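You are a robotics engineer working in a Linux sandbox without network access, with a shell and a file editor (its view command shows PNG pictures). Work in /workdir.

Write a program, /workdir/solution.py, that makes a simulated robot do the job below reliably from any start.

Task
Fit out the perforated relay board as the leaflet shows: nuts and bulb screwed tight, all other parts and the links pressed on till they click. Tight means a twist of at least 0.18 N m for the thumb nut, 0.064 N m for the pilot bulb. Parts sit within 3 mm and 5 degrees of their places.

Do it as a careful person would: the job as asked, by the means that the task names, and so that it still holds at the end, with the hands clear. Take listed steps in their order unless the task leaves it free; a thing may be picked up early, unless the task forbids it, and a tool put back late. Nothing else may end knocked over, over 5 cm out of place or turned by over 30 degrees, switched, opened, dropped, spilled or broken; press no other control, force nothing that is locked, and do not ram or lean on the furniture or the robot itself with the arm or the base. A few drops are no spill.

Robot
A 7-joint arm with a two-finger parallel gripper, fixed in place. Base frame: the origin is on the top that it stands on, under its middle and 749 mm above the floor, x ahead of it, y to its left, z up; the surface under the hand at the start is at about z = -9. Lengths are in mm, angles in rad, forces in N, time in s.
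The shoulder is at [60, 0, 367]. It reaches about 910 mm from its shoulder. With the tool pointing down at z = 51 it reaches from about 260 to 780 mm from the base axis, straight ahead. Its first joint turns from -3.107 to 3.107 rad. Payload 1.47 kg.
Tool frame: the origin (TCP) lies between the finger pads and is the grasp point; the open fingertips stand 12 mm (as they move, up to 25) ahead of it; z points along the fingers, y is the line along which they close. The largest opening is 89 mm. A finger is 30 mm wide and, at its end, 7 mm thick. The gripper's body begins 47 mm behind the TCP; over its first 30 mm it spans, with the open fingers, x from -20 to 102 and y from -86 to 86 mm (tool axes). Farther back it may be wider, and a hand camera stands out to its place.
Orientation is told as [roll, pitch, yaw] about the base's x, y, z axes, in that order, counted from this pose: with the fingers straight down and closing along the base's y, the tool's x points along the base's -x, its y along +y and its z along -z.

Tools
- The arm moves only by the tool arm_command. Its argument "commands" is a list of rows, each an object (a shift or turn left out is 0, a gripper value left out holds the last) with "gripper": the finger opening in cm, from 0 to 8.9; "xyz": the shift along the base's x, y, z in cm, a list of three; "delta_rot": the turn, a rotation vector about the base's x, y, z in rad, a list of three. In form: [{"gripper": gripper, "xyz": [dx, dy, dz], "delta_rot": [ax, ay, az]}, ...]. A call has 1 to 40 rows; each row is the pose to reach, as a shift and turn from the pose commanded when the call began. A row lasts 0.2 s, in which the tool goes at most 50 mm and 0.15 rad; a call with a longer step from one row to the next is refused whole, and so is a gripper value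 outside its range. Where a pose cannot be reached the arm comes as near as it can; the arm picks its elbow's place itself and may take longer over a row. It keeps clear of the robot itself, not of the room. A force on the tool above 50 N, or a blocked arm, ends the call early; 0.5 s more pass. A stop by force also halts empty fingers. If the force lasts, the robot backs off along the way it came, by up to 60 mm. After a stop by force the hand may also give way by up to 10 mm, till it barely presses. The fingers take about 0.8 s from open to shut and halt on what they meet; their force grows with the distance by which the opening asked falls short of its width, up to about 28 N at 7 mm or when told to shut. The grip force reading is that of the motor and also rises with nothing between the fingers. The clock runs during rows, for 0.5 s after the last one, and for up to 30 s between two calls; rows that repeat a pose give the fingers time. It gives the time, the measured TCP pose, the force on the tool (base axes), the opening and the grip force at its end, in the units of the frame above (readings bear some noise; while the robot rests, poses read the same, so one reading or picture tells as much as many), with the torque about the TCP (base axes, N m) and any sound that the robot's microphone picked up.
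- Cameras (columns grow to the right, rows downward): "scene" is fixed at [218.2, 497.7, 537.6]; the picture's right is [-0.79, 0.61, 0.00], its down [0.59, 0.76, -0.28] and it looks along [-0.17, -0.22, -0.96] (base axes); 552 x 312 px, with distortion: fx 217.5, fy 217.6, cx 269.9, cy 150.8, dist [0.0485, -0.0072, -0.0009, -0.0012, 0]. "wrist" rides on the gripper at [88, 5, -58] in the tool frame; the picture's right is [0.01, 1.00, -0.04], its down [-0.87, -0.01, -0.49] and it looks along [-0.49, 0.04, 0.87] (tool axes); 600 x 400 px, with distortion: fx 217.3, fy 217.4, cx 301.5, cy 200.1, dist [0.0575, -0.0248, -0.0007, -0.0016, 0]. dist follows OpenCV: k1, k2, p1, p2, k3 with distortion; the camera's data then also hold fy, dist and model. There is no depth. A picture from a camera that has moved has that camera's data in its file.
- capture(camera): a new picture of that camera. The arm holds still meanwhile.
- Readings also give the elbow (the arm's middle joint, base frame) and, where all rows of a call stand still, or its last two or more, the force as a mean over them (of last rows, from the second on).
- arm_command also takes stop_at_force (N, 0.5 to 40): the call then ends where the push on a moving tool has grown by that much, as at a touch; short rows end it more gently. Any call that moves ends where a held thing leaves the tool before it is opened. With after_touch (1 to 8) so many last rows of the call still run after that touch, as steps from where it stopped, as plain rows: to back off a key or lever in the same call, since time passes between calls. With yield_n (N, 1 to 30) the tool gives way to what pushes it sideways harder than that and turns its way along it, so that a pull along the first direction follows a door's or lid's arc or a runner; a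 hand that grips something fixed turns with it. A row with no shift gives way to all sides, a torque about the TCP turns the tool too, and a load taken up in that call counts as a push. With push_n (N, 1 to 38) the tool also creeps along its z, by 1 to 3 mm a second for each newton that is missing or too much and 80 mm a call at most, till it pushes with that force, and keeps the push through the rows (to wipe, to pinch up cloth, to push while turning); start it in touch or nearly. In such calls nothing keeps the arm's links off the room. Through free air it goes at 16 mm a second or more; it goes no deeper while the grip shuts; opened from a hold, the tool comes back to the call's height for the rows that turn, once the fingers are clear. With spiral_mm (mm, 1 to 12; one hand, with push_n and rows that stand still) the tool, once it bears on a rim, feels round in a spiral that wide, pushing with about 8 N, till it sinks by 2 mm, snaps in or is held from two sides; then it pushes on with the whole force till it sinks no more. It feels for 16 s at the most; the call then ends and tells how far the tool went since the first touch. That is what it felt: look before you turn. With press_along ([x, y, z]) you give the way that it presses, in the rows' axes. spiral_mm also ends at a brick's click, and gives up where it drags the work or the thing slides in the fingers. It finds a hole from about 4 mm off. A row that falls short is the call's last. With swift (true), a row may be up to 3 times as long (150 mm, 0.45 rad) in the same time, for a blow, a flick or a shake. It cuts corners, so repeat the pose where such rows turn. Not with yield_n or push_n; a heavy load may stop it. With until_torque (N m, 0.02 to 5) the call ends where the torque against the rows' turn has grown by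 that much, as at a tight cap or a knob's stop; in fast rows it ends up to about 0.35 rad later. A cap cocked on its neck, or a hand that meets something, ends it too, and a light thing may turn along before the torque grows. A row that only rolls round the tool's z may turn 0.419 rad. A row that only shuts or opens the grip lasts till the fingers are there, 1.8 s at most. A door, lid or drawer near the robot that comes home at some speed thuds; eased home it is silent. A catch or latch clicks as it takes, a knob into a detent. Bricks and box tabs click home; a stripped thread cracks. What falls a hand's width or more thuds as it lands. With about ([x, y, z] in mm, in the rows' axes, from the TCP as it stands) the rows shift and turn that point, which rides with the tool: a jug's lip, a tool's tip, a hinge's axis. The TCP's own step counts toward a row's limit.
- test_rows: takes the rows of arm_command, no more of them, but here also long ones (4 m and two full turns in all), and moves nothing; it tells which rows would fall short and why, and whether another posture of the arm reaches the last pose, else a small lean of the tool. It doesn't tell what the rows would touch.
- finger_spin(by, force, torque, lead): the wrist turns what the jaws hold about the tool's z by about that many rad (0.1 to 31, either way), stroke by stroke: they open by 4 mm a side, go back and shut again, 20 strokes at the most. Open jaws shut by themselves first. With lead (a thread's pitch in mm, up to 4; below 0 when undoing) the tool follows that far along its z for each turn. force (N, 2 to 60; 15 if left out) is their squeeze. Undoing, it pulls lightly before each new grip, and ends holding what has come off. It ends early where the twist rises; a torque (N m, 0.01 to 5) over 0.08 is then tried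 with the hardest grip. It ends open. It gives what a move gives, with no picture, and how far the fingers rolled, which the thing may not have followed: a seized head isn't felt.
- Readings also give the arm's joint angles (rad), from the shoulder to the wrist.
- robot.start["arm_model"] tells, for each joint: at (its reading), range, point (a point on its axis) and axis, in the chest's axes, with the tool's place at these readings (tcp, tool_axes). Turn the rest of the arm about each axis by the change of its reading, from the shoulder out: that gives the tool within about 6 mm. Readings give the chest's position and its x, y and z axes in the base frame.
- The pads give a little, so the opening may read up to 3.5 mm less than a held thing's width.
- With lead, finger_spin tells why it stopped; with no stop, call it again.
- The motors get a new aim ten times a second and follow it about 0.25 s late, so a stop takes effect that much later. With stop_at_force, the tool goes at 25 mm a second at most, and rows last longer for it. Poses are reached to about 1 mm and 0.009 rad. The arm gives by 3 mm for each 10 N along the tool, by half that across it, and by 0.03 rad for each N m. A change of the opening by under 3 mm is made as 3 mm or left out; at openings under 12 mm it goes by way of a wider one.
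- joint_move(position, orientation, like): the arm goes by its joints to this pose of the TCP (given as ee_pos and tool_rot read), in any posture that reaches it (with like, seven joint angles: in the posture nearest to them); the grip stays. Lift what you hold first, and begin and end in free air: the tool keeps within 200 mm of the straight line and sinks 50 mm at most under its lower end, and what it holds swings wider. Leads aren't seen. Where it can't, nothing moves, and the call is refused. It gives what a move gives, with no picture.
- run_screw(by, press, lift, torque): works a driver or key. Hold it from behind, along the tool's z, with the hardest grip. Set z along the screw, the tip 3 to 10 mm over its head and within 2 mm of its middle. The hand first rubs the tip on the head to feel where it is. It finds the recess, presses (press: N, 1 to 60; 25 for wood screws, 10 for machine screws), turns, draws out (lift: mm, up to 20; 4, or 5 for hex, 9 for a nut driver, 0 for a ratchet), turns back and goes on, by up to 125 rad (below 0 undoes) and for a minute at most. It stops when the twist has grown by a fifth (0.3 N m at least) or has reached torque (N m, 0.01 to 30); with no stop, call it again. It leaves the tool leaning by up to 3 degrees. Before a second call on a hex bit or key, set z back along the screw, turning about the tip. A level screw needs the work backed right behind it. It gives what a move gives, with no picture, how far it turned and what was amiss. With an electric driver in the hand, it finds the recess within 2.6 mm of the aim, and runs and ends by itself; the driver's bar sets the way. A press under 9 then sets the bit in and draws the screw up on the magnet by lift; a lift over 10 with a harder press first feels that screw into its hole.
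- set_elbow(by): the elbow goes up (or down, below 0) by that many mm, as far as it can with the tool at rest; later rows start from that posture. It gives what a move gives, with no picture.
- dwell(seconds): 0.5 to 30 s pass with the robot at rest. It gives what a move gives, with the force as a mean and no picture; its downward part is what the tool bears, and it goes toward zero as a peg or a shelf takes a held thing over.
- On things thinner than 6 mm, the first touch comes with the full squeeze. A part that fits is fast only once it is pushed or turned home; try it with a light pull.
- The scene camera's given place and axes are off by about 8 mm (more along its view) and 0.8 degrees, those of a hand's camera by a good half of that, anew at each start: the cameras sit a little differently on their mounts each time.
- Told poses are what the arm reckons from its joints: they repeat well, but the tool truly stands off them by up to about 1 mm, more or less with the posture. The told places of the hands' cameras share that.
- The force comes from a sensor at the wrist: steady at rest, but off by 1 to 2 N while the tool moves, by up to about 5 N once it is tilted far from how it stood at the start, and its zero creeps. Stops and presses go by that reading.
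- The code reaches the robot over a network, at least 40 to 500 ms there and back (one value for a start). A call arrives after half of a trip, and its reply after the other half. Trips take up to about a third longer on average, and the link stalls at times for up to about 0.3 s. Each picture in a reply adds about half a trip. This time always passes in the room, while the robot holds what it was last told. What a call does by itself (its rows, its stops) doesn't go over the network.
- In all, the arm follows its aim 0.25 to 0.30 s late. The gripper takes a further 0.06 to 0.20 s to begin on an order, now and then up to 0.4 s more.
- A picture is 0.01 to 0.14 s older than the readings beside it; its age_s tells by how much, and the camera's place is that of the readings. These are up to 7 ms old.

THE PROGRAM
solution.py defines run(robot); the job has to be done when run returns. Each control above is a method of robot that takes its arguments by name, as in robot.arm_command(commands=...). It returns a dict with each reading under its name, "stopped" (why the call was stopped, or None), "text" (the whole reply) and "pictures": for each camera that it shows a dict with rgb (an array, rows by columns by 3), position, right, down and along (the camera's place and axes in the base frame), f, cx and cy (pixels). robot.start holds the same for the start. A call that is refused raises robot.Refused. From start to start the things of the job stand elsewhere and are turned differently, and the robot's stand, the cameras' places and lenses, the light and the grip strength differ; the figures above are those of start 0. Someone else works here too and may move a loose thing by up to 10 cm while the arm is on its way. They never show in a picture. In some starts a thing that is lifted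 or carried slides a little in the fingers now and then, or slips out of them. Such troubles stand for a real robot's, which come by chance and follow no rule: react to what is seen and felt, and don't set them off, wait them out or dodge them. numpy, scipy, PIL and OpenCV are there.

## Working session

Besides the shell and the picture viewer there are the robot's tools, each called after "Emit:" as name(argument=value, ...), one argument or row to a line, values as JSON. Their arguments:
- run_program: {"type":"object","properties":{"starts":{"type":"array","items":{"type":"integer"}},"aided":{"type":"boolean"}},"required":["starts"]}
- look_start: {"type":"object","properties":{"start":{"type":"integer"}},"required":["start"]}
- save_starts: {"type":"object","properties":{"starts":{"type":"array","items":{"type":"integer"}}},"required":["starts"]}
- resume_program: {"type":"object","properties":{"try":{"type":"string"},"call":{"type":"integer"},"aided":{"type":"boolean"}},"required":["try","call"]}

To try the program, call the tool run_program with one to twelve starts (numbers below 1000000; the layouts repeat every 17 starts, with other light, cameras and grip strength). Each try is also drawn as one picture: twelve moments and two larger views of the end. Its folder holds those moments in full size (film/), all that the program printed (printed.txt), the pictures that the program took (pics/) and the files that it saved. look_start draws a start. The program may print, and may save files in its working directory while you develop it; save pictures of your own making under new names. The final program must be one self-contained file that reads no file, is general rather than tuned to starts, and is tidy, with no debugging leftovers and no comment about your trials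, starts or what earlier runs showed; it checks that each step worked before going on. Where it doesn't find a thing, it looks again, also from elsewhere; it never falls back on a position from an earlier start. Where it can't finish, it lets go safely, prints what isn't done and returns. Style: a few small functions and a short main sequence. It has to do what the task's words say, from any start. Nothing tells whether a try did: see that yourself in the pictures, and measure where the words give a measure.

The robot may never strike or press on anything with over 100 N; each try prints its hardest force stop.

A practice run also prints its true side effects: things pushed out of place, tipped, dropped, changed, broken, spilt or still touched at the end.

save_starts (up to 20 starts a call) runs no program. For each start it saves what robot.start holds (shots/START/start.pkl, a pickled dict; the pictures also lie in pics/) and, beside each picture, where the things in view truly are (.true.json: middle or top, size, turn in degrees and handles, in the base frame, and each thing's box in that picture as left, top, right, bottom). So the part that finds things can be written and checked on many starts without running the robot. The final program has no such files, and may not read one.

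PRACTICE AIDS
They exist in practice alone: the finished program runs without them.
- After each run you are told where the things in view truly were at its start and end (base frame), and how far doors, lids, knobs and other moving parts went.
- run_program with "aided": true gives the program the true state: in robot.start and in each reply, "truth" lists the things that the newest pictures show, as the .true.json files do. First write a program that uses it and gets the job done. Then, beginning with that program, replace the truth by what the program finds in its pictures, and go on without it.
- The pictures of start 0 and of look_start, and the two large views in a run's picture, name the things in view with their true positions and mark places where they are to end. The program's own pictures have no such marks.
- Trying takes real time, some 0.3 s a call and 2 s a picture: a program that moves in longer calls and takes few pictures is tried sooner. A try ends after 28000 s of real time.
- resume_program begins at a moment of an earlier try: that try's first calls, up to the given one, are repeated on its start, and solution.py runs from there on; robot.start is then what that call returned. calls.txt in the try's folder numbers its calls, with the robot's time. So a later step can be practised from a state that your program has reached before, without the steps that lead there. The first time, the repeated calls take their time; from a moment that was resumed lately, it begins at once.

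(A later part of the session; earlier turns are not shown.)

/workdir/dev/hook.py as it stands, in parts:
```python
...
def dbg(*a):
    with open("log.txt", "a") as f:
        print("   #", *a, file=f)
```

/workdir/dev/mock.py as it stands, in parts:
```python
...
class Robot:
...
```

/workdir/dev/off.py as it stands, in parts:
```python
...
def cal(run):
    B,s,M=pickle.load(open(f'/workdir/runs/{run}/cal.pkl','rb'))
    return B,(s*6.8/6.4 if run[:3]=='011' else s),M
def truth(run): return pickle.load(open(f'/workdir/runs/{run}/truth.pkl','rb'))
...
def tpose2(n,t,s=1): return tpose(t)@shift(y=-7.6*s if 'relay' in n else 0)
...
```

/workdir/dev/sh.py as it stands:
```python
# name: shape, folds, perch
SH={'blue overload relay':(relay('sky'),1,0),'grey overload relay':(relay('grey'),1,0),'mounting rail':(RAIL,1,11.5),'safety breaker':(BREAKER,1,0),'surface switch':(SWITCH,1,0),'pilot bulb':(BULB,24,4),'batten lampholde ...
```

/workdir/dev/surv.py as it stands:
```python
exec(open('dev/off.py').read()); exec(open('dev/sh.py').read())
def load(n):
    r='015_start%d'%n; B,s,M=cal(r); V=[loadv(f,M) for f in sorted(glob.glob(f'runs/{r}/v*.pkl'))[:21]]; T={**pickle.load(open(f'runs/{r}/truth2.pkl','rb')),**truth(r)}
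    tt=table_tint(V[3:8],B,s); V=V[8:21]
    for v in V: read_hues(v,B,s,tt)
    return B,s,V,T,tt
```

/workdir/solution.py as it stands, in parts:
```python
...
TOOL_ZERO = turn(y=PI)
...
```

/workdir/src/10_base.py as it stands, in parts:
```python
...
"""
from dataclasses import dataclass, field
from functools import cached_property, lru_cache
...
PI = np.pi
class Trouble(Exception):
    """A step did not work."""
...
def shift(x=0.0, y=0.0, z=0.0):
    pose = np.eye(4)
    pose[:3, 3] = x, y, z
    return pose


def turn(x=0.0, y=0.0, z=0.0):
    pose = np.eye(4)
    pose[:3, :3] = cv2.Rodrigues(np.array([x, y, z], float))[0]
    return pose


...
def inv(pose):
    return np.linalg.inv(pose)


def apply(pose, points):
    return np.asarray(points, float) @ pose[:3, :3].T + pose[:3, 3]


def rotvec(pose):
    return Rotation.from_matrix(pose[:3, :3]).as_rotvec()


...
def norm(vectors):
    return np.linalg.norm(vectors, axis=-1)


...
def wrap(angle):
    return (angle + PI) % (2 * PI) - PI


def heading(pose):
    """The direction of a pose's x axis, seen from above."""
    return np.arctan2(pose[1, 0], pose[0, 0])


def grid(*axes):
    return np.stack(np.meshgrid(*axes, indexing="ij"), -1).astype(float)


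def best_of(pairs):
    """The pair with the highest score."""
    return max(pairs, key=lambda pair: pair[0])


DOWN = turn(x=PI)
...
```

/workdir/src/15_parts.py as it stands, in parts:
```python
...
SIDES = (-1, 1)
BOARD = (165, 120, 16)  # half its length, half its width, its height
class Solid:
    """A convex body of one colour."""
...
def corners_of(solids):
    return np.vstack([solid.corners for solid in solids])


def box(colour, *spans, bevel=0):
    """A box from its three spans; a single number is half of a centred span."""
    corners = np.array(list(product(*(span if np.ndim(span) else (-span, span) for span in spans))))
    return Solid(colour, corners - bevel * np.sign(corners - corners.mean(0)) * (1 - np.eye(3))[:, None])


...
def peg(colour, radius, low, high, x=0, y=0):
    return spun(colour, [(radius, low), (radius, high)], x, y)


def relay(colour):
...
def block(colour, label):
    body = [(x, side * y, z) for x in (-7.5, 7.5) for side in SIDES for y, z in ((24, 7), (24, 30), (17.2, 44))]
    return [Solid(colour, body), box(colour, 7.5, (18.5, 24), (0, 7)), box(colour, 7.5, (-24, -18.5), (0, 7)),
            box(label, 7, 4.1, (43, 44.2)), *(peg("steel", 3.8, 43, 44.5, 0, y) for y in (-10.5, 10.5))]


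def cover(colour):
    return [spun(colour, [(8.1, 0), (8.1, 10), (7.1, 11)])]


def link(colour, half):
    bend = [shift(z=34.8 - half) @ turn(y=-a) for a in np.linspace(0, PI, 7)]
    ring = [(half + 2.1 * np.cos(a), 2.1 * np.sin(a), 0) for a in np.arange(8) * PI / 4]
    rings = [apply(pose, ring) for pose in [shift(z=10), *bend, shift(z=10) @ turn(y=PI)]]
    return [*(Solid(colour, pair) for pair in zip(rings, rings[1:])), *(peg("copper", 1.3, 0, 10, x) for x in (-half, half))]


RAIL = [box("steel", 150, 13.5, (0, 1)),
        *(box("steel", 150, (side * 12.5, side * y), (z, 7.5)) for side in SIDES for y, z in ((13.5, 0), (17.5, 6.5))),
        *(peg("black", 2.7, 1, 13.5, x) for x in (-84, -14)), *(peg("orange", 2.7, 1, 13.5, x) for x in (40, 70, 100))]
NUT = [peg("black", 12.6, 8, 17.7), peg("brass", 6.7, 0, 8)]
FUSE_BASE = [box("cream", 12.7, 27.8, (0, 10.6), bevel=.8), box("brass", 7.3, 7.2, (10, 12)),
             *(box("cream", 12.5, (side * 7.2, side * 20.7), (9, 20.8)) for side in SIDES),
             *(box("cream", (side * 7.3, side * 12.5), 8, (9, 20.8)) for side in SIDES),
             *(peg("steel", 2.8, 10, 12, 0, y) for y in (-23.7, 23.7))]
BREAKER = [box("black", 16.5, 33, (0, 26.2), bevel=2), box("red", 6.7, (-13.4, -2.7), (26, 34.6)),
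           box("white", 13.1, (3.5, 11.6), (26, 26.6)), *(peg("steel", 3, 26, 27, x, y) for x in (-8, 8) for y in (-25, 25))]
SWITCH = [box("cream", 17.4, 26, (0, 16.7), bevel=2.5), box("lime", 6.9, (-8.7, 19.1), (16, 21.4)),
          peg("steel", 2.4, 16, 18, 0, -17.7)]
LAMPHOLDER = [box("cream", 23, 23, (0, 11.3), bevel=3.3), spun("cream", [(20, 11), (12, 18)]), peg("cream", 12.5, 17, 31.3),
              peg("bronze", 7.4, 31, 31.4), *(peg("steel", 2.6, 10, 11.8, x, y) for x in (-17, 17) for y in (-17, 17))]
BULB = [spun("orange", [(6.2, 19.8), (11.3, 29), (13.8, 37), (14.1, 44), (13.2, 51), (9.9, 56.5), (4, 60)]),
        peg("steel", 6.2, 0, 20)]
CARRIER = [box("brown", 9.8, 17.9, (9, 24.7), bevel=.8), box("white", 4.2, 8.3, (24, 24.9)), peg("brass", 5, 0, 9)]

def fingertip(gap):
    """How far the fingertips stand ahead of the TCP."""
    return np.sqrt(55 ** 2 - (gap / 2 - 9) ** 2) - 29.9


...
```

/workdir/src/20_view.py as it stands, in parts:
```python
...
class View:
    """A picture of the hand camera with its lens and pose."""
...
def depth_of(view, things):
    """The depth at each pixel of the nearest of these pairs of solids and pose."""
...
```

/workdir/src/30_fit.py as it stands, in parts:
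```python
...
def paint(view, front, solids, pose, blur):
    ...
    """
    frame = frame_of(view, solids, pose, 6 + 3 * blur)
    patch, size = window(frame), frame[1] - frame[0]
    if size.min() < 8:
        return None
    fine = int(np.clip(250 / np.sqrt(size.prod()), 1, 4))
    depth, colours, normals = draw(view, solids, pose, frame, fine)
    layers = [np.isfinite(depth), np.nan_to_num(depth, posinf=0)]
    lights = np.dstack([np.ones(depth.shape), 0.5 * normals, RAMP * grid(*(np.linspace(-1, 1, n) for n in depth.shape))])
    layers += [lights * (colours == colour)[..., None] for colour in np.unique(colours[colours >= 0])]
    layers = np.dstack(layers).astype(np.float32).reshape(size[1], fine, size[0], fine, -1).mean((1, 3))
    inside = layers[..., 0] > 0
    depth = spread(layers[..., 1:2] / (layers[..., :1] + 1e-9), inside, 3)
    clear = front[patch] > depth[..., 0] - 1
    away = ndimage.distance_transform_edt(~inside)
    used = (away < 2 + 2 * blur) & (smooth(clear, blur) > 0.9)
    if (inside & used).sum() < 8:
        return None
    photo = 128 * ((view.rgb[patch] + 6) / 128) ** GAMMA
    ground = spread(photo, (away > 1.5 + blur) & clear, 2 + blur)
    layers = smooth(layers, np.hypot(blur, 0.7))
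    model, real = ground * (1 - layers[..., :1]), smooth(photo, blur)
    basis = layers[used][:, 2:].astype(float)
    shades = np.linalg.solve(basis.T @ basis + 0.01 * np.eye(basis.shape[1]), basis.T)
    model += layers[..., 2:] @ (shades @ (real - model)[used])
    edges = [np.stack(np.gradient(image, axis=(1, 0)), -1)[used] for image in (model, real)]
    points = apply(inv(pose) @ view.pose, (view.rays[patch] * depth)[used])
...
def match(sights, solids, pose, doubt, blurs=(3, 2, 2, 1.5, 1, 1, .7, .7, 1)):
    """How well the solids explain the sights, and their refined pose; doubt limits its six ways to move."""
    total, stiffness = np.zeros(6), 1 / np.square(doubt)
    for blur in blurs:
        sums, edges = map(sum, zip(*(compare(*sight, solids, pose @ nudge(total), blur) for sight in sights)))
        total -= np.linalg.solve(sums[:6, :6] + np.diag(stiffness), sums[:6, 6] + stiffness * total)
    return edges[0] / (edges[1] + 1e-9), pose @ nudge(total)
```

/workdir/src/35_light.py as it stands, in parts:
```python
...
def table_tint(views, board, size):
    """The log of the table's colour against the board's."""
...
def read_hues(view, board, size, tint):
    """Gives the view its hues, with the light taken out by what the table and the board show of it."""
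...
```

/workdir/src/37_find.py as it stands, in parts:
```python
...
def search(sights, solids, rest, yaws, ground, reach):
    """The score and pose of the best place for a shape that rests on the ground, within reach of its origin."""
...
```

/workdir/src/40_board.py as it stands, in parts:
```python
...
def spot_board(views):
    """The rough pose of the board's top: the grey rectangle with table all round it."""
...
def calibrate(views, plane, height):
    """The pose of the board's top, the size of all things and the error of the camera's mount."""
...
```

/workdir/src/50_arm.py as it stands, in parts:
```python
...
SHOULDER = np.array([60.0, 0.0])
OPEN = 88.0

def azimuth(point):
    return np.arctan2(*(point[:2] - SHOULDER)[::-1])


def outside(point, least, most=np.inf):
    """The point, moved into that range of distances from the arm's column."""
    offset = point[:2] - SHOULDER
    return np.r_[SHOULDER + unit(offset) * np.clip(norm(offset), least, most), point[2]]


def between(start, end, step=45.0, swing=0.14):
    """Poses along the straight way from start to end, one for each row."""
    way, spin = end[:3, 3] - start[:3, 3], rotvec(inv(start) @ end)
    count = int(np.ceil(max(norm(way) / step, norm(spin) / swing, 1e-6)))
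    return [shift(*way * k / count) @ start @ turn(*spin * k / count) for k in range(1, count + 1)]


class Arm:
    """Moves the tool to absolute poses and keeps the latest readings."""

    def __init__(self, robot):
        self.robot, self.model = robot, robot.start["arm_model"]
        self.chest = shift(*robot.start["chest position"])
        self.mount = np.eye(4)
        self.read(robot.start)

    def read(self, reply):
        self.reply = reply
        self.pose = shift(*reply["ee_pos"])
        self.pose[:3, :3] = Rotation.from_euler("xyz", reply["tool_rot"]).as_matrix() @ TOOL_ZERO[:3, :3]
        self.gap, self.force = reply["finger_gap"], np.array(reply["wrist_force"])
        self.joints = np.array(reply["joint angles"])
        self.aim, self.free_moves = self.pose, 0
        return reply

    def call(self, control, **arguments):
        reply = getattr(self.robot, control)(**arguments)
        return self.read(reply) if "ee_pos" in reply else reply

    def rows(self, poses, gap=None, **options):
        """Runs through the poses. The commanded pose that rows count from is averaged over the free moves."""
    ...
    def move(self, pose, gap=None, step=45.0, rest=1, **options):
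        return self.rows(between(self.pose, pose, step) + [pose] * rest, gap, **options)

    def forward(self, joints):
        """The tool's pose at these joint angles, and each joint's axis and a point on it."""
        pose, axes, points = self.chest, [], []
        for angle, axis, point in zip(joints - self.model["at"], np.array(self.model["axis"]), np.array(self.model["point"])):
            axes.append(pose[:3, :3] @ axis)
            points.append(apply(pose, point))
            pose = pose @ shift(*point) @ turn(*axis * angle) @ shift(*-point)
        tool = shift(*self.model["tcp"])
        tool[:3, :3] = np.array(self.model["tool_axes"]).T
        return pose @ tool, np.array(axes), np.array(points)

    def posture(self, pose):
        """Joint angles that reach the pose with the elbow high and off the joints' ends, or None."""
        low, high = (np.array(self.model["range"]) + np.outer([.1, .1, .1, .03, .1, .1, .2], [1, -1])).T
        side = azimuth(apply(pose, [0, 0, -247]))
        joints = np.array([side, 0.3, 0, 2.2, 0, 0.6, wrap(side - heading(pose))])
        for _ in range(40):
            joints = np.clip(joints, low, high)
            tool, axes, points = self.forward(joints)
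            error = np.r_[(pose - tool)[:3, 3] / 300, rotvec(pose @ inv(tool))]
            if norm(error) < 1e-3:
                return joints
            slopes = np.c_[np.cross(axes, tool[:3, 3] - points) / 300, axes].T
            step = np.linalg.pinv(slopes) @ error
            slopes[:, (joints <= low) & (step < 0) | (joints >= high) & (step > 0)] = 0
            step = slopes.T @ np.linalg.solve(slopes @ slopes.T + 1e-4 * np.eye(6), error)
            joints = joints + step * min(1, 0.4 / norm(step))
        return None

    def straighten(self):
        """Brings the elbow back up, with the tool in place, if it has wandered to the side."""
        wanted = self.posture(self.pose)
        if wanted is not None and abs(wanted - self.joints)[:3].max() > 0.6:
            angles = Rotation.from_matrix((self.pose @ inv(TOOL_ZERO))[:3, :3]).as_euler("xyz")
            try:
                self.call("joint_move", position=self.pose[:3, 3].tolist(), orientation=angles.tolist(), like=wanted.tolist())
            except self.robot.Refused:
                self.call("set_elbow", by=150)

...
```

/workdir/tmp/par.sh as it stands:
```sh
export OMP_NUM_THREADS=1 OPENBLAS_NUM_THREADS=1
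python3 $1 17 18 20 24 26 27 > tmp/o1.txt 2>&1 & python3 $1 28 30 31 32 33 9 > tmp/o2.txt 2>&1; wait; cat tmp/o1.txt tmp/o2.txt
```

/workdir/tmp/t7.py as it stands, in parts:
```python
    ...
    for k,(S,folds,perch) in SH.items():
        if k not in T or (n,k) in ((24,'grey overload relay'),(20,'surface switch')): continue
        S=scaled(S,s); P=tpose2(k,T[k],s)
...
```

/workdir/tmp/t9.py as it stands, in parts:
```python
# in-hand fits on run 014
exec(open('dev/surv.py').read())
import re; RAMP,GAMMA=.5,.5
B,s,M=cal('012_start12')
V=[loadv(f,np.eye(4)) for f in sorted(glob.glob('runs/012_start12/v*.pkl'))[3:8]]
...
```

```bash
cd /workdir && python3 - <<'E'
s=open('src/30_fit.py').read()
s=s.replace("0.5 * normals, RAMP * grid(*(np.linspace(-1, 1, n) for n in depth.shape))","normals / 2, grid(*(np.linspace(-.5, .5, n) for n in depth.shape))").replace("128 * ((view.rgb[patch] + 6) / 128) ** GAMMA","np.sqrt(128 * (view.rgb[patch] + 6))")
open('src/30_fit.py','w').write(s)

s=open('src/15_parts.py').read()
a=s.index('def fingertip')
hand=s[a:]
s=s[:a].rstrip()+'''
ROUND = 24
X, Y = 0, 1


@dataclass(eq=False)
class Part:
    """One part of the kit. Its frame stands under it, and is turned like its host's once it is in place."""
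    name: str
    solids: list
    folds: int = 1  # how many turns about its z look alike
    grips: list = ()  # each: the axis to close along, the width, the point to hold and how far the fingertips go past it
    host: "Part" = None
    seat: tuple = (0, 0, 0)  # its place in the host's frame
    entry: tuple = (0, 0)  # heights over the seat: where it meets the host's rim, and below which it has gone in
    rack: tuple = (0, 0, 0, 0)  # what it is laid out on: half the length and width, the height, and that of its foot
    thread: tuple = None  # the torque to reach and the lead
    clicks: bool = True
    pose: np.ndarray = None
    rack_pose: np.ndarray = None
    mounted: bool = False
    failed_grasps: list = field(default_factory=list)

    def resize(self, size):
        self.solids = [Solid(solid.colour, solid.corners * size) for solid in self.solids]
        self.grips = [(axis, *(np.multiply(length, size) for length in lengths)) for axis, *lengths in self.grips]
        self.seat, self.entry, self.rack = (np.multiply(lengths, size) for lengths in (self.seat, self.entry, self.rack))
        return self

    @property
    def goal(self):
        return self.host.pose @ shift(*self.seat)

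    @property
    def corners(self):
        return corners_of(self.solids)

    def alike(self, pose):
        """The poses that cannot be told from this one."""
        return [pose @ turn(z=2 * PI * k / self.folds) for k in range(self.folds)]


def kit(size):
    """The board, and after it the parts in the leaflet's order."""
    board = Part("board", [box("grey", *BOARD[:2], (-BOARD[2], 0)), *(peg("steel", 3, 0, 14, x, 52) for x in (-135, 135))])
    rail = Part("rail", RAIL, 1, [(Y, 35, (x, 0, 7), 5.3) for x in (0, 30, -30, 60, -60)], board, (0, 52, 0), (14, 5),
                rack=(120, 13, 10, 11.5), clicks=False)
    nuts = [Part(f"{side} nut", NUT, ROUND, [(X, 25.2, (0, 0, 14), 4.5)], board, (x, 52, 1), (12, 8.5), thread=(0.27, 0.7))
            for side, x in (("left", -135), ("right", 135))]
    relays = [Part(f"{name} relay", relay(colour), 1, [(X, 45.2, (0, 0, 60), 15)], rail, (x, 0, 1), (12.5, 10))
              for name, colour, x in (("grey", "grey", -84), ("blue", "sky", -14))]
    blocks = [Part(f"{name} block", block(colour, label), 2, [(Y, 48, (0, 0, 25), 8), (X, 15, (0, 0, 36), 16)], rail,
                   (x, 0, 1), (6.5, 3.5))
              for name, colour, label, x in (("grey", "slate", "white", 40), ("blue", "blue", "white", 70),
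                                             ("green", "green", "yellow", 100))]
    covers = [Part(f"{colour} cover", cover(colour), ROUND, [(X, 16.2, (0, 0, 7), 3.5)], host, (-13.2, 11.6, 80.5), (4.5, 2.7))
              for colour, host in zip(("red", "white"), relays)]
    links = [Part(f"{colour} link", link(colour, half), 2, [(X, 2 * half + 4.2, (0, 0, 25), 8), (Y, 4.2, (0, 0, 28), 6)],
                  host, seat, (10.5, 6), rack=(24, 12, 21, 9))
             for colour, half, host, seat in zip(("blue", "yellow", "red", "green"), (5.2, 5.2, 8, 8), relays * 2,
                                                 [(0, -5.3, 73)] * 2 + [(-8, -24.4, 34.5), (8, -24.4, 34.5)])]
    front = [Part(name, solids, folds, grips, board, (x, -62, 0), (10, 6.5)) for name, solids, folds, grips, x in (
        ("fuse base", FUSE_BASE, 2, [(X, 25.4, (0, 0, 15), 10), (Y, 55.6, (0, 0, 6), 4)], -118),
        ("breaker", BREAKER, 1, [(X, 33, (0, 0, 19), 12), (Y, 66, (0, 0, 19), 12)], -46),
        ("switch", SWITCH, 1, [(X, 34.8, (0, 0, 10), 7), (Y, 52, (0, 0, 10), 7)], 30),
        ("lampholder", LAMPHOLDER, 4, [(X, 46, (0, 0, 5), 3), (X, 25, (0, 0, 26), 7)], 110))]
    bulb = Part("bulb", BULB, ROUND, [(X, 28.2, (0, 0, 40), 10)], front[3], (0, 0, 13.5), (18, 9),
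                rack=(26, 26, 19, 4), thread=(0.1, 2.0))
    carrier = Part("fuse carrier", CARRIER, 2, [(X, 19.6, (0, 0, 19), 6), (Y, 35.8, (0, 0, 19), 6)], front[0],
                   (0, 0, 12.3), (9.7, 8), rack=(26, 26, 19, 11))
    return [part.resize(size) for part in (board, rail, *nuts, *relays, *blocks, *covers, *links, *front, bulb, carrier)]


'''+hand
open('src/15_parts.py','w').write(s)

s=open('src/40_board.py').read()
s+='''

def find_board(arm):
    """Looks for the board, feels its height and sets the camera right; gives its pose, its size and the table's tint."""
    arm.move(shift(z=max(0, 350 - arm.pose[2, 3])) @ arm.pose)
    sides = np.array([0.8, 0, -0.8]) * np.copysign(1, arm.pose[1, 3])
    board = spot_board([arm.look_from(upright(shift(*SHOULDER) @ turn(z=side) @ [390, 0, 350, 1]), 340) for side in sides])
    views = [arm.look_from(upright(outside(apply(board, (x, 0, 0)), 250), spin) @ turn(y=lean) @ shift(z=-distance), 120)
             for x, spin, lean, distance in ((0, -2.1, .45, 170), (-70, -1.1, 0, 80), (0, 0, -.25, 120),
                                             (0, 1.1, .45, 170), (70, 2.1, 0, 80))]
    heights = []
    for x in (70, -70):
        arm.travel(upright(apply(board, (x, 20, 55))), 120)
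        if not arm.lower(55, step=1)["stopped"]:
            raise Trouble("the board is not where it seemed")
        heights.append(arm.pose[2, 3] - fingertip(arm.gap))
    board, size, arm.mount = calibrate(views, board, np.mean(heights))
    return board, size, table_tint(views, board, size)
'''
open('src/55_board.py','w').write(s)
import os; os.remove('src/40_board.py')

s=open('src/50_arm.py').read()
s=s.replace('''def between(''','''def upright(point, spin=0.0):
    """The tool pointing down at a point, its camera turned by spin from the side away from the arm."""
    return shift(*point[:3]) @ turn(z=azimuth(point) + spin) @ DOWN


def between(''')
s=s.replace('''        self.mount = np.eye(4)
''','''        self.mount, self.sounds = np.eye(4), []
''').replace('''        self.aim, self.free_moves = self.pose, 0
''','''        self.aim, self.free_moves = self.pose, 0
''').replace('''        return self.read(reply) if''','''        self.sounds += re.findall(r"snap|pop|thud|crack", "".join(re.findall("heard.*", reply["text"])))
        return self.read(reply) if''')
s=s.replace('''    def forward(''','''    def lower(self, distance, step=1.5, force=4):
        """Goes down until something is touched."""
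        return self.rows(between(self.aim, shift(z=-distance) @ self.aim, step), stop_at_force=force)

    def lift(self, distance, gap=None):
        return self.rows(between(self.aim, shift(z=distance) @ self.aim, 8), gap)

    def forward(''').replace("between(self.pose, pose, step)","between(self.aim, pose, step)")
s=s.replace('''        side = azimuth(apply(pose, [0, 0, -247]))
''','''        wrist = apply(pose, [0, 0, -247])
        if norm(wrist[:2] - SHOULDER) < NEAREST:
            return None
        side = azimuth(wrist)
''').replace("OPEN = 88.0","NEAREST, OPEN = 200.0, 88.0")
a=s.index("    def straighten")
s=s[:a]+'''    def raise_elbow(self):
        """Brings the elbow back up, with the tool in place, if it has wandered to the side."""
        wanted = self.posture(self.pose)
        if wanted is not None and norm(self.forward(wanted)[2][3] - self.forward(self.joints)[2][3]) > 70:
            self.call("set_elbow", by=150)

    def crossing(self, pose, height):
        """Poses that lead over to the pose at that height, without winding the wrist past its end."""
        wanted = self.posture(pose)
        if wanted is None:
            raise Trouble("out of reach")
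        ends = []
        for end, joints in ((self.aim, self.joints), (pose, wanted)):
            place = outside(np.maximum(end[:3, 3], [-np.inf, -np.inf, height]), NEAREST)
            spin = wrap(heading(end) - azimuth(place) + joints[6]) - joints[6]
            ends.append(np.r_[place, spin, rotvec(inv(upright(place, spin)) @ end)])
        count = 2 + int(norm((ends[1] - ends[0])[:4] / [90, 90, 90, 0.4]))
        return [upright(outside(stop, NEAREST + 40 * (0 < k < count - 1)), stop[3]) @ turn(*stop[4:])
                for k, stop in enumerate(np.linspace(*ends, count))]

    def travel(self, pose, height, gap=None):
        """Goes up to the height, across, and down to the pose."""
        self.rows(path_through([self.aim, *self.crossing(pose, height), pose]) + [pose] * 2, gap)
        if self.reply["stopped"] or norm((pose - self.pose)[:3, 3]) > 15:
            raise Trouble(f"the arm did not get there ({self.reply['stopped']})")
        self.raise_elbow()

    def look(self):
        return View(self.call("capture", camera="wrist")["pictures"]["wrist"], self.pose, self.gap, self.mount)

    def look_from(self, pose, height):
        self.travel(pose, height, 0)
        return self.look()
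'''
s=s.replace('''class Arm:''','''def path_through(stops):
    return [pose for a, b in zip(stops, stops[1:]) if not np.allclose(a, b, atol=1e-3) for pose in between(a, b)]


class Arm:''')
open('src/50_arm.py','w').write(s)
s=open('src/10_base.py').read()
s=s.replace("from dataclasses","import re\nfrom dataclasses")
open('src/10_base.py','w').write(s)
E
cat > src/60_bench.py <<'E'


# ---------------------------------------------------------------- the bench: where things are, and moving among them

STAND = [box("black", (-165, 139), (-132, 218), (62, 116)), peg("black", 117, -20, 12), peg("black", 100, 0, 62)]
LEAFLET = [Solid("white", [(x, y, z) for x in (-235, 235) for y, z in ((190, 0), (410, 0), (360, 290))])]


def hand_points(width, slack=0.0, step=4.0):
    """Points of the hand, in the tool's frame, as it opens from a width by the slack on each side."""
    points = []
    for spans, coarse in zip(hand(width), (1, 2, 3, 3, 3, 6)):
        spans[1, 1] += slack
        points.append(grid(*(np.linspace(a, b, 2 + int((b - a) / step / coarse)) for a, b in spans)).reshape(-1, 3))
    return np.vstack([np.vstack(points) * [1, side, 1] for side in SIDES])


def clearance(points, things, enough, upward=1):
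    """How far the points keep from the things, up to enough; room above a thing counts upward times."""
    for solids, pose in things:
        corners = apply(pose, corners_of(solids))
        near = apply(inv(pose), points[((points > corners.min(0) - enough) & (points < corners.max(0) + enough)).all(1)])
        for solid in solids if len(near) else ():
            planes = solid.planes / norm(solid.planes[:, :3] @ pose[:3, :3].T / [1, 1, upward])[:, None]
            enough = min(enough, (near @ planes[:, :3].T + planes[:, 3]).max(1).min())
            if enough <= 0:
                return 0
    return enough


def tilt(pose):
    return np.arccos(np.clip(pose[2, 2], -1, 1))


class Bench:
    """Knows the board and the parts, looks at them and moves the hand among them."""

    def __init__(self, arm, board, size, tint):
        self.arm, self.size, self.tint = arm, size, tint
        self.board, *self.parts = kit(size)
        self.board.pose, self.table = board, board @ shift(z=-BOARD[2])
        self.hold = None

    def things(self, *left_out):
        """The solids and pose of all that stands on the table, without the racks."""
        known = [part for part in (self.board, *self.parts) if part.pose is not None and part not in left_out]
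        return [(STAND, np.eye(4)), (LEAFLET, self.table), *((part.solids, part.pose) for part in known)]

    def racks(self):
        return [([box("wood", *part.rack[:2], np.array([0, part.rack[2]]) - part.rack[3])], part.rack_pose)
                for part in self.parts if part.rack_pose is not None]

    def obstacles(self, *left_out):
        return [([box("wood", 900, 900, (-99, 0))], self.table), *self.things(*left_out), *self.racks()]

    def loose(self):
        return [part for part in self.parts if not part.mounted and not (self.hold and self.hold.part is part)]

    def go(self, pose, gap=None):
        """Travels just high enough for the hand and what it holds to clear everything."""
        points = hand_points(self.arm.gap, max((gap or 0) - self.arm.gap, 0) / 2, 12)
        things = self.obstacles(self.hold and self.hold.part)
        if self.hold:
            points = np.vstack([points, self.hold.points()])
        height = max(self.arm.pose[2, 3], pose[2, 3])
        if norm((pose - self.arm.pose)[:2, 3]) > 120:
            tops = [self.table[2, 3] + part.rack[3] + part.corners[:, 2].max() for part in self.loose()]
            height = max([height, *np.add(tops, points[:, 2].max() + 12)])
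        for height in height + np.arange(0, 200, 15):
            if all(clearance(apply(tool, points), things, 15) >= 15 for tool in path_through(self.arm.crossing(pose, height))):
                break
        self.arm.travel(pose, height, gap)

    def look(self):
        view = self.arm.look()
        read_hues(view, self.board.pose, self.size, self.tint)
        return view

    def look_at(self, point, spin, distance, lean=0.0, back=0.0):
        """Looks at a point from the nearest free pose to the one that is that far above it."""
        points, things = hand_points(self.arm.gap, 0, 12), self.obstacles()
        for rise, inset in sorted(product(range(0, 150, 15), range(0, 200, 20)), key=sum):
            place = outside(point + [0, 0, rise], NEAREST + inset, 730 - inset)
            pose = upright(place, spin) @ turn(y=lean) @ shift(-back, 0, -distance)
            if clearance(apply(pose, points), things, 16) >= 16 and self.arm.posture(pose) is not None:
                self.go(pose)
                return self.look()
        raise Trouble("there is no place to look from")

    def look_down(self, point, side=1):
        return self.look_at(np.r_[point[:2], self.table[2, 3] + 150], 0.9 * side, 0, 0.35, 65)

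    def close_ups(self, part):
        """Views of the part from three sides."""
        length, top = abs(part.corners[:, 0]).max(), apply(part.pose, part.corners)[:, 2].max()
        return [self.look_at(np.r_[apply(part.pose, (k * max(length - 40, 0), 0, 0))[:2], top], 1.8 * k, 45, back=45 - 30 * abs(k))
                for k in np.array([-1, 0, 1]) * np.copysign(1, self.arm.joints[6])]

    def sights(self, views, things):
        """Each view with the depth of what may hide a part in it."""
        return [(view, np.minimum(view.fingers, depth_of(view, things))) for view in views]

    def racked(self, part, pose):
        return bool(part.rack[3]) and not part.mounted and tilt(pose) < 0.3

    def refine(self, part, pose, views):
        """Matches the part to the views and notes its pose; tells how well it fits."""
        standing = not part.mounted and not self.racked(part, pose)
        doubt = np.array([4, 4, .3, .002, .002, .15] if standing else [4, 4, 2, .05, .05, .15])
        doubt[5] *= 1e-3 if part.folds == ROUND else 1
        quality, part.pose = match(self.sights(views, self.things(part) + self.racks()), part.solids, pose, doubt)
        if self.racked(part, part.pose):
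            part.rack_pose = part.pose
        return quality

    def survey(self):
        """Looks over the whole table and finds the loose parts, large ones first."""
        stops = [(side * x, y) for side in SIDES for x, ys in ((220, (-170, -50, 70, 160)), (400, (180, 70, -50, -170)))
                 for y in ys]
        views = [self.look_down(apply(self.table, (x, y, 0)), (-1) ** k) for k, (x, y) in enumerate(stops[:8] + [(0, -150)] + stops[8:])]
        for part in self.loose():
            part.pose = None
        for part in sorted(self.loose(), key=lambda part: round(ConvexHull(part.corners).volume))[::-1]:
            _, pose = search(self.sights(views, self.things()), part.solids, shift(z=part.rack[3]), 2 * PI / part.folds,
                             self.table, (560, 280))
            self.refine(part, pose, sorted(views, key=lambda view: norm((view.pose - pose)[:2, 3]))[:5])

    def seek(self, part):
        """Looks for the part around the place where it was last."""
        ground = shift(*part.pose[:2, 3], self.table[2, 3])
        views = [self.look_down(apply(ground @ turn(z=k * PI / 2), (70, 0, 0)), (-1) ** k) for k in range(4)]
        _, part.pose = search(self.sights(views, self.things(part)), part.solids, shift(z=part.rack[3]), 2 * PI / part.folds,
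                              ground, (170, 170))

    def measure(self, part):
        """Looks closely at the part; tells whether it is where it was thought to be."""
        views, score, pose = self.close_ups(part), 1, part.pose
        if not part.mounted:
            ground = shift(*pose[:2, 3])
            score, pose = search(self.sights(views, self.things(part, self.board)), part.solids, inv(ground) @ pose,
                                 2 * PI, ground, (16, 16))
        return score > 0.3 and self.refine(part, pose, views) > (0.1 if part.mounted else 0.3)

    def locate(self, part):
        """Measures the part, looking for it first nearby and then everywhere if it is gone."""
        for look_again in (lambda: None, lambda: self.seek(part), self.survey):
            look_again()
            if self.measure(part):
                return
        raise Trouble("not found")

    def shows(self, view, part):
        """Whether the view shows the part where it was thought to be, or cannot tell."""
        quality, pose = match(self.sights([view], self.things(part) + self.racks()), part.solids, part.pose,
                              [2, 2, .1, .001, .001, .01], (2, 1, 1))
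        return quality == 0 or quality > 0.15 and norm((pose - part.pose)[:3, 3]) < 3.5

    def check_around(self, part):
        """Makes sure of the loose parts near this one."""
        near = [other for other in self.loose() if other is not part and not other.rack[3]
                and norm((other.pose - part.pose)[:2, 3]) < 170]
        view = self.look_down(part.pose[:3, 3], -np.copysign(1, self.arm.joints[6])) if near else None
        for other in near:
            if not self.shows(view, other):
                self.locate(other)
E
cat > src/70_plan.py <<'E'


# ---------------------------------------------------------------- choosing a grip

@dataclass
class Hold:
    """A way to hold a part, with the tool's poses where it is taken and where it is put."""
    part: Part
    width: float
    grasp: np.ndarray  # the tool's pose in the part's frame
    take: np.ndarray
    put: np.ndarray
    slack: float  # how far each finger stands off the part before it is taken

    def points(self):
        """Points of the part's box in the tool's frame."""
        spans = zip(self.part.corners.min(0), self.part.corners.max(0))
        return apply(inv(self.grasp), grid(*(np.linspace(a, b, 2 + int((b - a) / 20)) for a, b in spans)).reshape(-1, 3))


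def strain(tool):
    """How awkward a pose of the tool is for the arm."""
    return 8 * tilt(tool @ DOWN) ** 2 + (wrap(heading(tool) - azimuth(tool[:3, 3])) / 2.4) ** 4


def grasps_of(part, poses):
    """The ways to hold the part with the fingers pointing downward at all the poses: least cost, cost, width and grasp."""
    for rank, (axis, width, point, depth) in enumerate(part.grips):
        for flip, pitch in product((0, PI)[:1 + part.folds % 2], np.radians(range(-180, 180, 6))):
            frame = shift(*point) @ turn(z=flip + (1 - axis) * PI / 2) @ DOWN @ turn(y=pitch)
            leans = np.array([min(tilt(pose @ frame @ DOWN) for pose in choices) for choices in poses])
            for offset, share in product((0, 4, -4, 8, -8, 11, -11), (1, 0.5, 0)) if leans.max() < 1.25 else ():
                cost = 0.4 * rank + (offset / 10) ** 2 + 0.7 * (1 - share) ** 2
                yield cost + 8 * leans @ leans, cost, width, frame @ shift(offset, 0, share * depth - fingertip(width))


def stance(arm, tools, width, slacks, things, limit):
    """The cheapest of these tool poses that is free and in reach: its cost, the pose and the fingers' slack."""
    best = limit, None, None
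    for tool in sorted(tools, key=strain):
        if strain(tool) >= best[0]:
            break
        room, slack = best_of((clearance(apply(tool, hand_points(width, slack)), things, min(slack + 1.5, 6), 4), slack)
                              for slack in slacks)
        cost = strain(tool) + 8 / (room + 1e-9) - 8 / min(max(slacks) + 1.5, 6)
        if room > 1 and cost < best[0] and arm.posture(tool) is not None:
            best = cost, tool, slack
    return best


def plan(bench, part, goals):
    """The best hold that takes the part from where it is to one of the goals, or None."""
    best, limit = None, 30
    things, starts = bench.obstacles(part), part.alike(part.pose)
    for least, cost, width, grasp in sorted(grasps_of(part, (starts, goals)), key=lambda way: way[0]):
        if least >= limit:
            break
        takes = [pose @ grasp for pose in starts]
        takes = [tool for tool in takes if all(abs(tool[:3, 1] @ old[:3, 1]) < 0.95 or norm((tool - old)[:3, 3]) > 6
                                               for old in part.failed_grasps)]
        take_cost, take, slack = stance(bench.arm, takes, width, (7, 4.5, 2.5), things, limit - cost)
        put_cost, put, _ = stance(bench.arm, [pose @ grasp for pose in goals], width, (RELEASE,), things, limit - cost - take_cost)
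        if take is not None and put is not None:
            best, limit = Hold(part, width, grasp, take, put, slack), cost + take_cost + put_cost
    plan.cost = limit
    return best
E
sed -i 's/^NEAREST, OPEN = 200.0, 88.0/NEAREST = 200.0  # how near the wrist comes to the column\nOPEN, RELEASE = 88.0, 2.5  # the widest opening, and how far each finger goes back to let go/' src/50_arm.py
sed -i 's/^def hand_points/@lru_cache(64)\ndef hand_points/' src/60_bench.py
cat > tmp/t11.py <<'E'
exec(open('dev/surv.py').read())
NM={'rail':'mounting rail','left nut':'thumb nut 0','right nut':'thumb nut 1','breaker':'safety breaker','switch':'surface switch','lampholder':'batten lampholder','bulb':'pilot bulb'}
def tn(n): return NM.get(n) or n.replace('relay','overload relay').replace('block','terminal block').replace('link','terminal link').replace('cover','dial cover')
class R: start=pickle.load(open('shots/0/start.pkl','rb'))
for n in map(int,sys.argv[1:]):
    r='015_start%d'%n; B,s,M=cal(r); T=truth(r); b=Bench(Arm(R),B,s,None); out=[]; t0=time.time()
    for p in b.parts:
        if tn(p.name) in T:
            p.pose=tpose2(p.name,T[tn(p.name)],s); p.pose[2,3]=b.table[2,3]+p.rack[3]
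            if p.rack[3]: p.rack_pose=p.pose
    for p in b.parts:
        if p.pose is not None:
            h=plan(b,p,p.alike(p.goal))
            if h is None: out.append(p.name+' NONE r%.0f'%norm(p.goal[:2,3]-SHOULDER))
            elif plan.cost>1.3: out.append('%s c%.1f w%.0f p%.0f o%.0f s%.0f;'%(p.name,plan.cost,h.width,np.degrees(tilt(h.put@DOWN)),norm(h.grasp[:2,3]),h.slack))
        p.pose=p.goal; p.mounted=True
    print(n,'%.0fs'%(time.time()-t0),*out,flush=True)
E
bash tmp/par.sh tmp/t11.py
```

```text
17 24s grey relay c1.4 w47 p0 o0 s4; red link c1.4 w21 p0 o8 s4; green link c1.4 w21 p0 o8 s7; breaker c2.2 w34 p0 o4 s7; switch c8.0 w36 p30 o5 s7;
18 21s red link c1.3 w21 p0 o11 s4; green link c3.7 w21 p6 o11 s4; fuse base c7.9 w27 p30 o9 s7; fuse carrier c4.3 w21 p12 o15 s7;
20 15s red link c1.7 w20 p0 o8 s4; green link c1.4 w20 p0 o8 s7;
24 15s grey relay c1.3 w45 p0 o0 s7; blue relay c1.7 w45 p0 o0 s7; red link c1.9 w20 p0 o8 s4; green link c1.4 w20 p0 o8 s7; switch c2.2 w35 p6 o6 s2;
26 11s red link c1.6 w20 p0 o8 s4; green link c1.4 w20 p0 o8 s7; switch c1.6 w52 p0 o4 s2;
27 10s red link c2.7 w21 p6 o11 s4; green link c1.4 w21 p6 o9 s7;
28 81s green block c1.4 w48 p12 o5 s4; blue link c1.4 w15 p12 o5 s7; yellow link c1.4 w15 p12 o5 s4; red link c3.4 w20 p12 o13 s4; green link c2.8 w20 p12 o13 s7; bulb c1.6 w28 p18 o5 s4;
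30 16s red link c1.5 w21 p0 o8 s4; green link c1.3 w21 p0 o8 s7; fuse base c2.1 w26 p6 o8 s7; breaker c1.6 w33 p6 o9 s4;
31 9s red link c2.0 w19 p0 o8 s4; green link c1.4 w19 p0 o8 s7;
32 26s left nut c1.9 w25 p18 o3 s7; grey block c2.9 w15 p12 o5 s7; red link c1.9 w20 p0 o8 s4; green link c1.4 w20 p0 o8 s7; lampholder c2.9 w25 p18 o13 s4;
33 12s red link c1.4 w21 p6 o9 s4; green link c2.7 w21 p6 o11 s7;
9 10s red link c1.6 w20 p0 o8 s4; green link c1.4 w20 p0 o8 s7; switch c1.5 w35 p0 o4 s7;
```

```bash
cd /workdir && cat > src/80_work.py <<'E'


# ---------------------------------------------------------------- handling the parts

def clear_of(hold):
    """How far the tool must draw back along itself to have the fingertips clear of the part."""
    return fingertip(hold.width) - apply(inv(hold.grasp), hold.part.corners)[:, 2].min()


def check_held(bench):
    hold = bench.hold
    hold.part.pose = bench.arm.pose @ inv(hold.grasp)
    if not max(hold.width - 4.5, 1) < bench.arm.gap < hold.width + 2.5:
        raise Trouble("it is not in the fingers as it should be")


def pick(bench, hold):
    arm, part = bench.arm, hold.part
    above = hold.take @ shift(z=-clear_of(hold) - 8)
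    bench.go(above @ shift(z=-22), max(hold.width + 2 * hold.slack, 12))
    if not bench.shows(bench.look(), part):
        raise Trouble("it has moved")
    arm.move(above, rest=2)
    if arm.move(hold.take, step=3, rest=2, stop_at_force=5)["stopped"] and norm((arm.pose - hold.take)[:3, 3]) > 2:
        part.failed_grasps.append(hold.take)
        arm.move(above, step=8)
        raise Trouble("something is in the fingers' way")
    arm.rows([arm.aim], 0)
    bench.hold, part.mounted = hold, False
    check_held(bench)
    arm.lift(20)
    arm.move(arm.aim @ shift(z=-25))
    check_held(bench)


def height_over(arm, pose):
    return arm.pose[2, 3] - pose[2, 3]


def push(arm, force, **options):
    return arm.rows([arm.aim] * 8, push_n=force, press_along=[0, 0, -1], **options)


def ease(arm):
    """Takes the load off the tool."""
    if arm.force[2] > 4:
        arm.rows([shift(z=0.28 * arm.force[2]) @ arm.aim] * 2)


def enter(bench):
    """Lowers the held part onto its pegs or into its holes, feeling for them if need be; tells whether it seems in."""
    arm, hold = bench.arm, bench.hold
    rim, inside = hold.part.entry
    arm.move(shift(z=rim + 10) @ hold.put, step=8, rest=3)
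    arm.lower(rim + 14)
    if height_over(arm, hold.put) > inside and "snap" not in arm.sounds:
        push(arm, 10, spiral_mm=3.5)
        ease(arm)
    check_held(bench)
    return height_over(arm, hold.put) <= inside


def press_home(arm):
    for force in (14, 24, 36):
        if "snap" not in arm.sounds:
            push(arm, force, yield_n=2)
    ease(arm)
    return "snap" in arm.sounds


def release(bench):
    hold, bench.hold = bench.hold, None
    bench.arm.rows([bench.arm.aim], max(hold.width + 2 * RELEASE, bench.arm.gap + 3))
    bench.arm.move(bench.arm.aim @ shift(z=-clear_of(hold) - 15), step=8)


def screw(bench, part):
    """Turns the part, which stands on its thread, until it is tight."""
    arm, (torque, lead), (_, width, point, depth) = bench.arm, part.thread, part.grips[0]
    tool = upright(np.r_[part.goal[:2, 3], part.pose[2, 3] + point[2] - depth + fingertip(width)])
    bench.go(shift(z=45) @ tool, width + 12)
    arm.move(tool, step=4, rest=2, stop_at_force=5)
    tight = any("twist" in (arm.call("finger_spin", by=25, torque=torque, lead=lead)["stopped"] or "") for _ in range(7))
    arm.lift(50)
    if not tight:
        raise Trouble("it does not get tight")


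def mount(bench):
    """Carries the held part to its seat and makes it fast."""
    arm, hold, part = bench.arm, bench.hold, bench.hold.part
    bench.go(shift(z=part.entry[0] + 20) @ hold.put)
    for _ in range(3):
        check_held(bench)
        arm.sounds.clear()
        inside = enter(bench)
        if press_home(arm) if part.clicks and not part.thread else inside:
            break
        arm.lift(part.entry[0] + 10 - height_over(arm, hold.put))
    else:
        part.failed_grasps.append(hold.take)
        raise Trouble("it does not go on")
    part.pose, part.mounted = shift(z=height_over(arm, hold.put) * bool(part.thread)) @ part.goal, True
    release(bench)
    if part.thread:
        screw(bench, part)
        part.pose = part.goal


def set_down(bench, tool):
    bench.go(shift(z=30) @ tool)
    bench.arm.lower(36)
    bench.hold.part.pose = tool @ inv(bench.hold.grasp)
    release(bench)


def let_go(bench):
    """Puts what is still in the fingers back where it was taken."""
    if bench.hold and bench.arm.gap > 1:
        set_down(bench, bench.hold.take)
    bench.hold = None


def in_place(part):
    middle = (part.corners.min(0) + part.corners.max(0)) / 2
    turned = tilt(inv(part.goal) @ part.pose) if part.folds == ROUND else \
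        min(norm(rotvec(inv(goal) @ part.pose)) for goal in part.alike(part.goal))
    return norm(apply(part.pose, middle) - apply(part.goal, middle)) < 3 and turned < np.radians(5)


def fit(bench, part):
    """Brings a part from wherever it lies to its seat; tells whether that worked."""
    for _ in range(6):
        try:
            let_go(bench)
            bench.check_around(part)
            bench.locate(part)
            hold = plan(bench, part, part.alike(part.goal))
            if hold is None:
                raise Trouble("there is no way to hold it")
            pick(bench, hold)
            mount(bench)
            if not (bench.measure(part) and in_place(part)):
                print(f"{part.name}: not seen in place")
            return True
        except (Trouble, bench.arm.robot.Refused) as trouble:
            print(f"{part.name}: {trouble}")
    return False


def run(robot):
    arm = Arm(robot)
    bench = Bench(arm, *find_board(arm))
    bench.survey()
    for part in bench.parts:
        if not fit(bench, part):
            print("Not done:", part.name)
E
cat > dev/x_full.py <<'E'
# ---- dev logging of the full job (truth is only logged, never used)
NM={'rail':'mounting rail','left nut':'thumb nut','right nut':'thumb nut','breaker':'safety breaker','switch':'surface switch','lampholder':'batten lampholder','bulb':'pilot bulb'}
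def tn(n): return NM.get(n) or n.replace('relay','overload relay').replace('block','terminal block').replace('link','terminal link').replace('cover','dial cover')
LAST = []; BENCH = []
def f1(a): return "(" + " ".join("%.1f" % x for x in np.ravel(a)) + ")"
def terr(part, pose, frame=None):
    "truth minus pose: shift of the box middle in the frame's axes, yaw, true tilt"
    ts = [t for t in LAST if t["name"] == tn(part.name)]
    if not ts: return "-"
    c = apply(pose, (part.corners.min(0) + part.corners.max(0)) / 2)
    t = min(ts, key=lambda t: norm(t["centre"] - c)); frame = BENCH[0].board.pose if frame is None else frame
    return f1([*((t["centre"] - c) @ frame[:3, :3]), 0 if part.folds > 9 else np.degrees(wrap((np.radians(t["yaw"]) - heading(pose)) * part.folds) / part.folds), t["tilt"]])
_note0 = _note
def _note(r):
    _note0(r); LAST[:] = r.get("truth") or []
_print = print
def print(*a, **k):
    _print(*a, **k)
    if "file" not in k: dbg("PRINT", *a)
def _wrap(owner, name, before=None, after=None):
    f = owner[name] if isinstance(owner, dict) else getattr(owner, name)
    def g(*a, **k):
        if before: before(*a)
        r = f(*a, **k)
        if after: after(r, *a)
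        return r
    owner.__setitem__(name, g) if isinstance(owner, dict) else setattr(owner, name, g)
G_ = globals(); Q_ = {}
def _state(b, part):
    dbg("=====", part.name, "call", _N[0])
    _pk.dump(dict(board=b.board.pose, size=b.size, tint=b.tint, mount=b.arm.mount, parts=[{k: getattr(p, k) for k in ("pose", "rack_pose", "mounted")} for p in b.parts]), open("state%04d.pkl" % _N[0], "wb"))
def _off(part):
    e = inv(part.goal) @ min(part.alike(part.pose), key=lambda p: abs(heading(inv(part.goal) @ p))); return f1([*e[:3, 3], *np.degrees(rotvec(e))])
_wrap(Bench, "__init__", after=lambda r, b, *a: (BENCH.append(b), dbg("size", b.size, "f", b.arm.robot.start["pictures"].get("wrist", {}).get("f"))))
_wrap(G_, "search", after=lambda r, *a: Q_.update(s=r[0]))
_wrap(G_, "match", after=lambda r, *a: Q_.update(q=r[0], d=norm((r[1] - a[2])[:3, 3])))
_wrap(Bench, "refine", after=lambda r, b, part, *a: dbg("seated" if part.mounted else "refine", part.name, "s%.2f q%.2f d%.1f" % (Q_.get("s", 0), r, Q_["d"]), "terr", terr(part, part.pose), *(("off", _off(part), "true", terr(part, part.goal)) if part.mounted else (f1(part.pose[:3, 3]),))))
_wrap(Bench, "shows", after=lambda r, b, v, part: dbg("shows", part.name, r, "q%.2f d%.1f" % (Q_["q"], Q_["d"]), terr(part, part.pose)))
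_wrap(G_, "fit", before=_state)
_wrap(G_, "plan", after=lambda h, b, part, *a: dbg("plan", part.name, h and "c%.1f w%.0f lean %.0f %.0f o%.0f s%.1f" % (plan.cost, h.width, np.degrees(tilt(h.take @ DOWN)), np.degrees(tilt(h.put @ DOWN)), norm(h.grasp[:2, 3]), h.slack)))
def _inhand(b):
    if LAST: b.arm.look(); dbg("inhand", b.hold.part.name, terr(b.hold.part, b.arm.pose @ inv(b.hold.grasp), b.arm.pose)); _pk.dump((b.hold.part.name, b.hold.grasp), open("held%04d.pkl" % _N[0], "wb"))
_wrap(G_, "enter", before=_inhand)
def _left(what):
    def g(r, arm, *a):
        h = BENCH and BENCH[0].hold
        if h: dbg(what, h.part.name, *a[:what == "push"], "left %.1f" % height_over(arm, h.put), "off", f1(((arm.pose - h.put)[:3, 3] @ BENCH[0].board.pose[:3, :3])[:2]), *arm.sounds)
    return g
_wrap(Arm, "lower", after=_left("touch")); _wrap(G_, "push", after=_left("push"))
E
cat > dev/build.sh <<'E'
cd /workdir && cat src/*.py dev/hook.py dev/x_full.py "$@" > solution.py && python3 -m pyflakes solution.py 2>/dev/null; python3 -c "import solution"
E
chmod +x dev/build.sh; dev/build.sh
cat > tmp/t12.py <<'E'
# kinematic smoke test of the whole flow with perception stubbed
import pickle,os,numpy as np,sys,time
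src=open('dev/mock.py').read().split("os.makedirs")[0]; exec(src)
os.makedirs('/tmp/mock',exist_ok=True); os.chdir('/tmp/mock'); open('log.txt','w')
exec(open('/workdir/solution.py').read())
n=int(sys.argv[1]); r='/workdir/runs/015_start%d/'%n; B,s,M=pickle.load(open(r+'cal.pkl','rb')); T=pickle.load(open(r+'truth.pkl','rb'))
rb=Robot(n%17); ac=rb.arm_command
def cmd(commands,**k):
    q=ac(commands,**k)
    if commands[-1].get('gripper')==0 and W: rb.r['finger_gap']=q['finger_gap']=W[-1].width-1
    q['text']='heard: snap' if 'push_n' in k else ''
    P=shift(*q['ee_pos']); P[:3,:3]=Rotation.from_euler('xyz',q['tool_rot']).as_matrix()@TOOL_ZERO[:3,:3]; j=arm.posture(P)
    if j is not None: rb.r['joint angles']=q['joint angles']=j.tolist()
    return q
rb.arm_command=cmd; rb.finger_spin=lambda **k: dict(rb.r,stopped='twist'); W=[]
_wrap(G_,'pick',before=lambda b,h: W.append(h))
arm=Arm(rb); b=Bench(arm,B,s,np.array([0,-.2,-.5])); t0=time.time()
if len(sys.argv)>2: b.survey(); b.measure(b.parts[0]); b.seek(b.parts[3]); b.shows(b.look(),b.parts[3]); print(time.time()-t0)
read_hues=lambda *a:0
for p in b.parts:
    k=tn(p.name)+{'left nut':' 0','right nut':' 1'}.get(p.name,''); t=T[k]; p.pose=shift(*t['centre'][:2],b.table[2,3]+p.rack[3])@turn(z=np.radians(t['yaw']))@shift(y=-7.6*('relay' in k)); p.rack_pose=p.pose if p.rack[3] else None
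Bench.measure=lambda self,p:(self.close_ups(p),True)[1]; Bench.shows=lambda *a:True
for p in b.parts: fit(b,p)
print(time.time()-t0,_N)
E
python3 tmp/t12.py 32 1 2>&1 | tail -20; grep -c capture /tmp/mock/log.txt
```

```text
70.1266393661499
106.34844660758972 [605]
199
```

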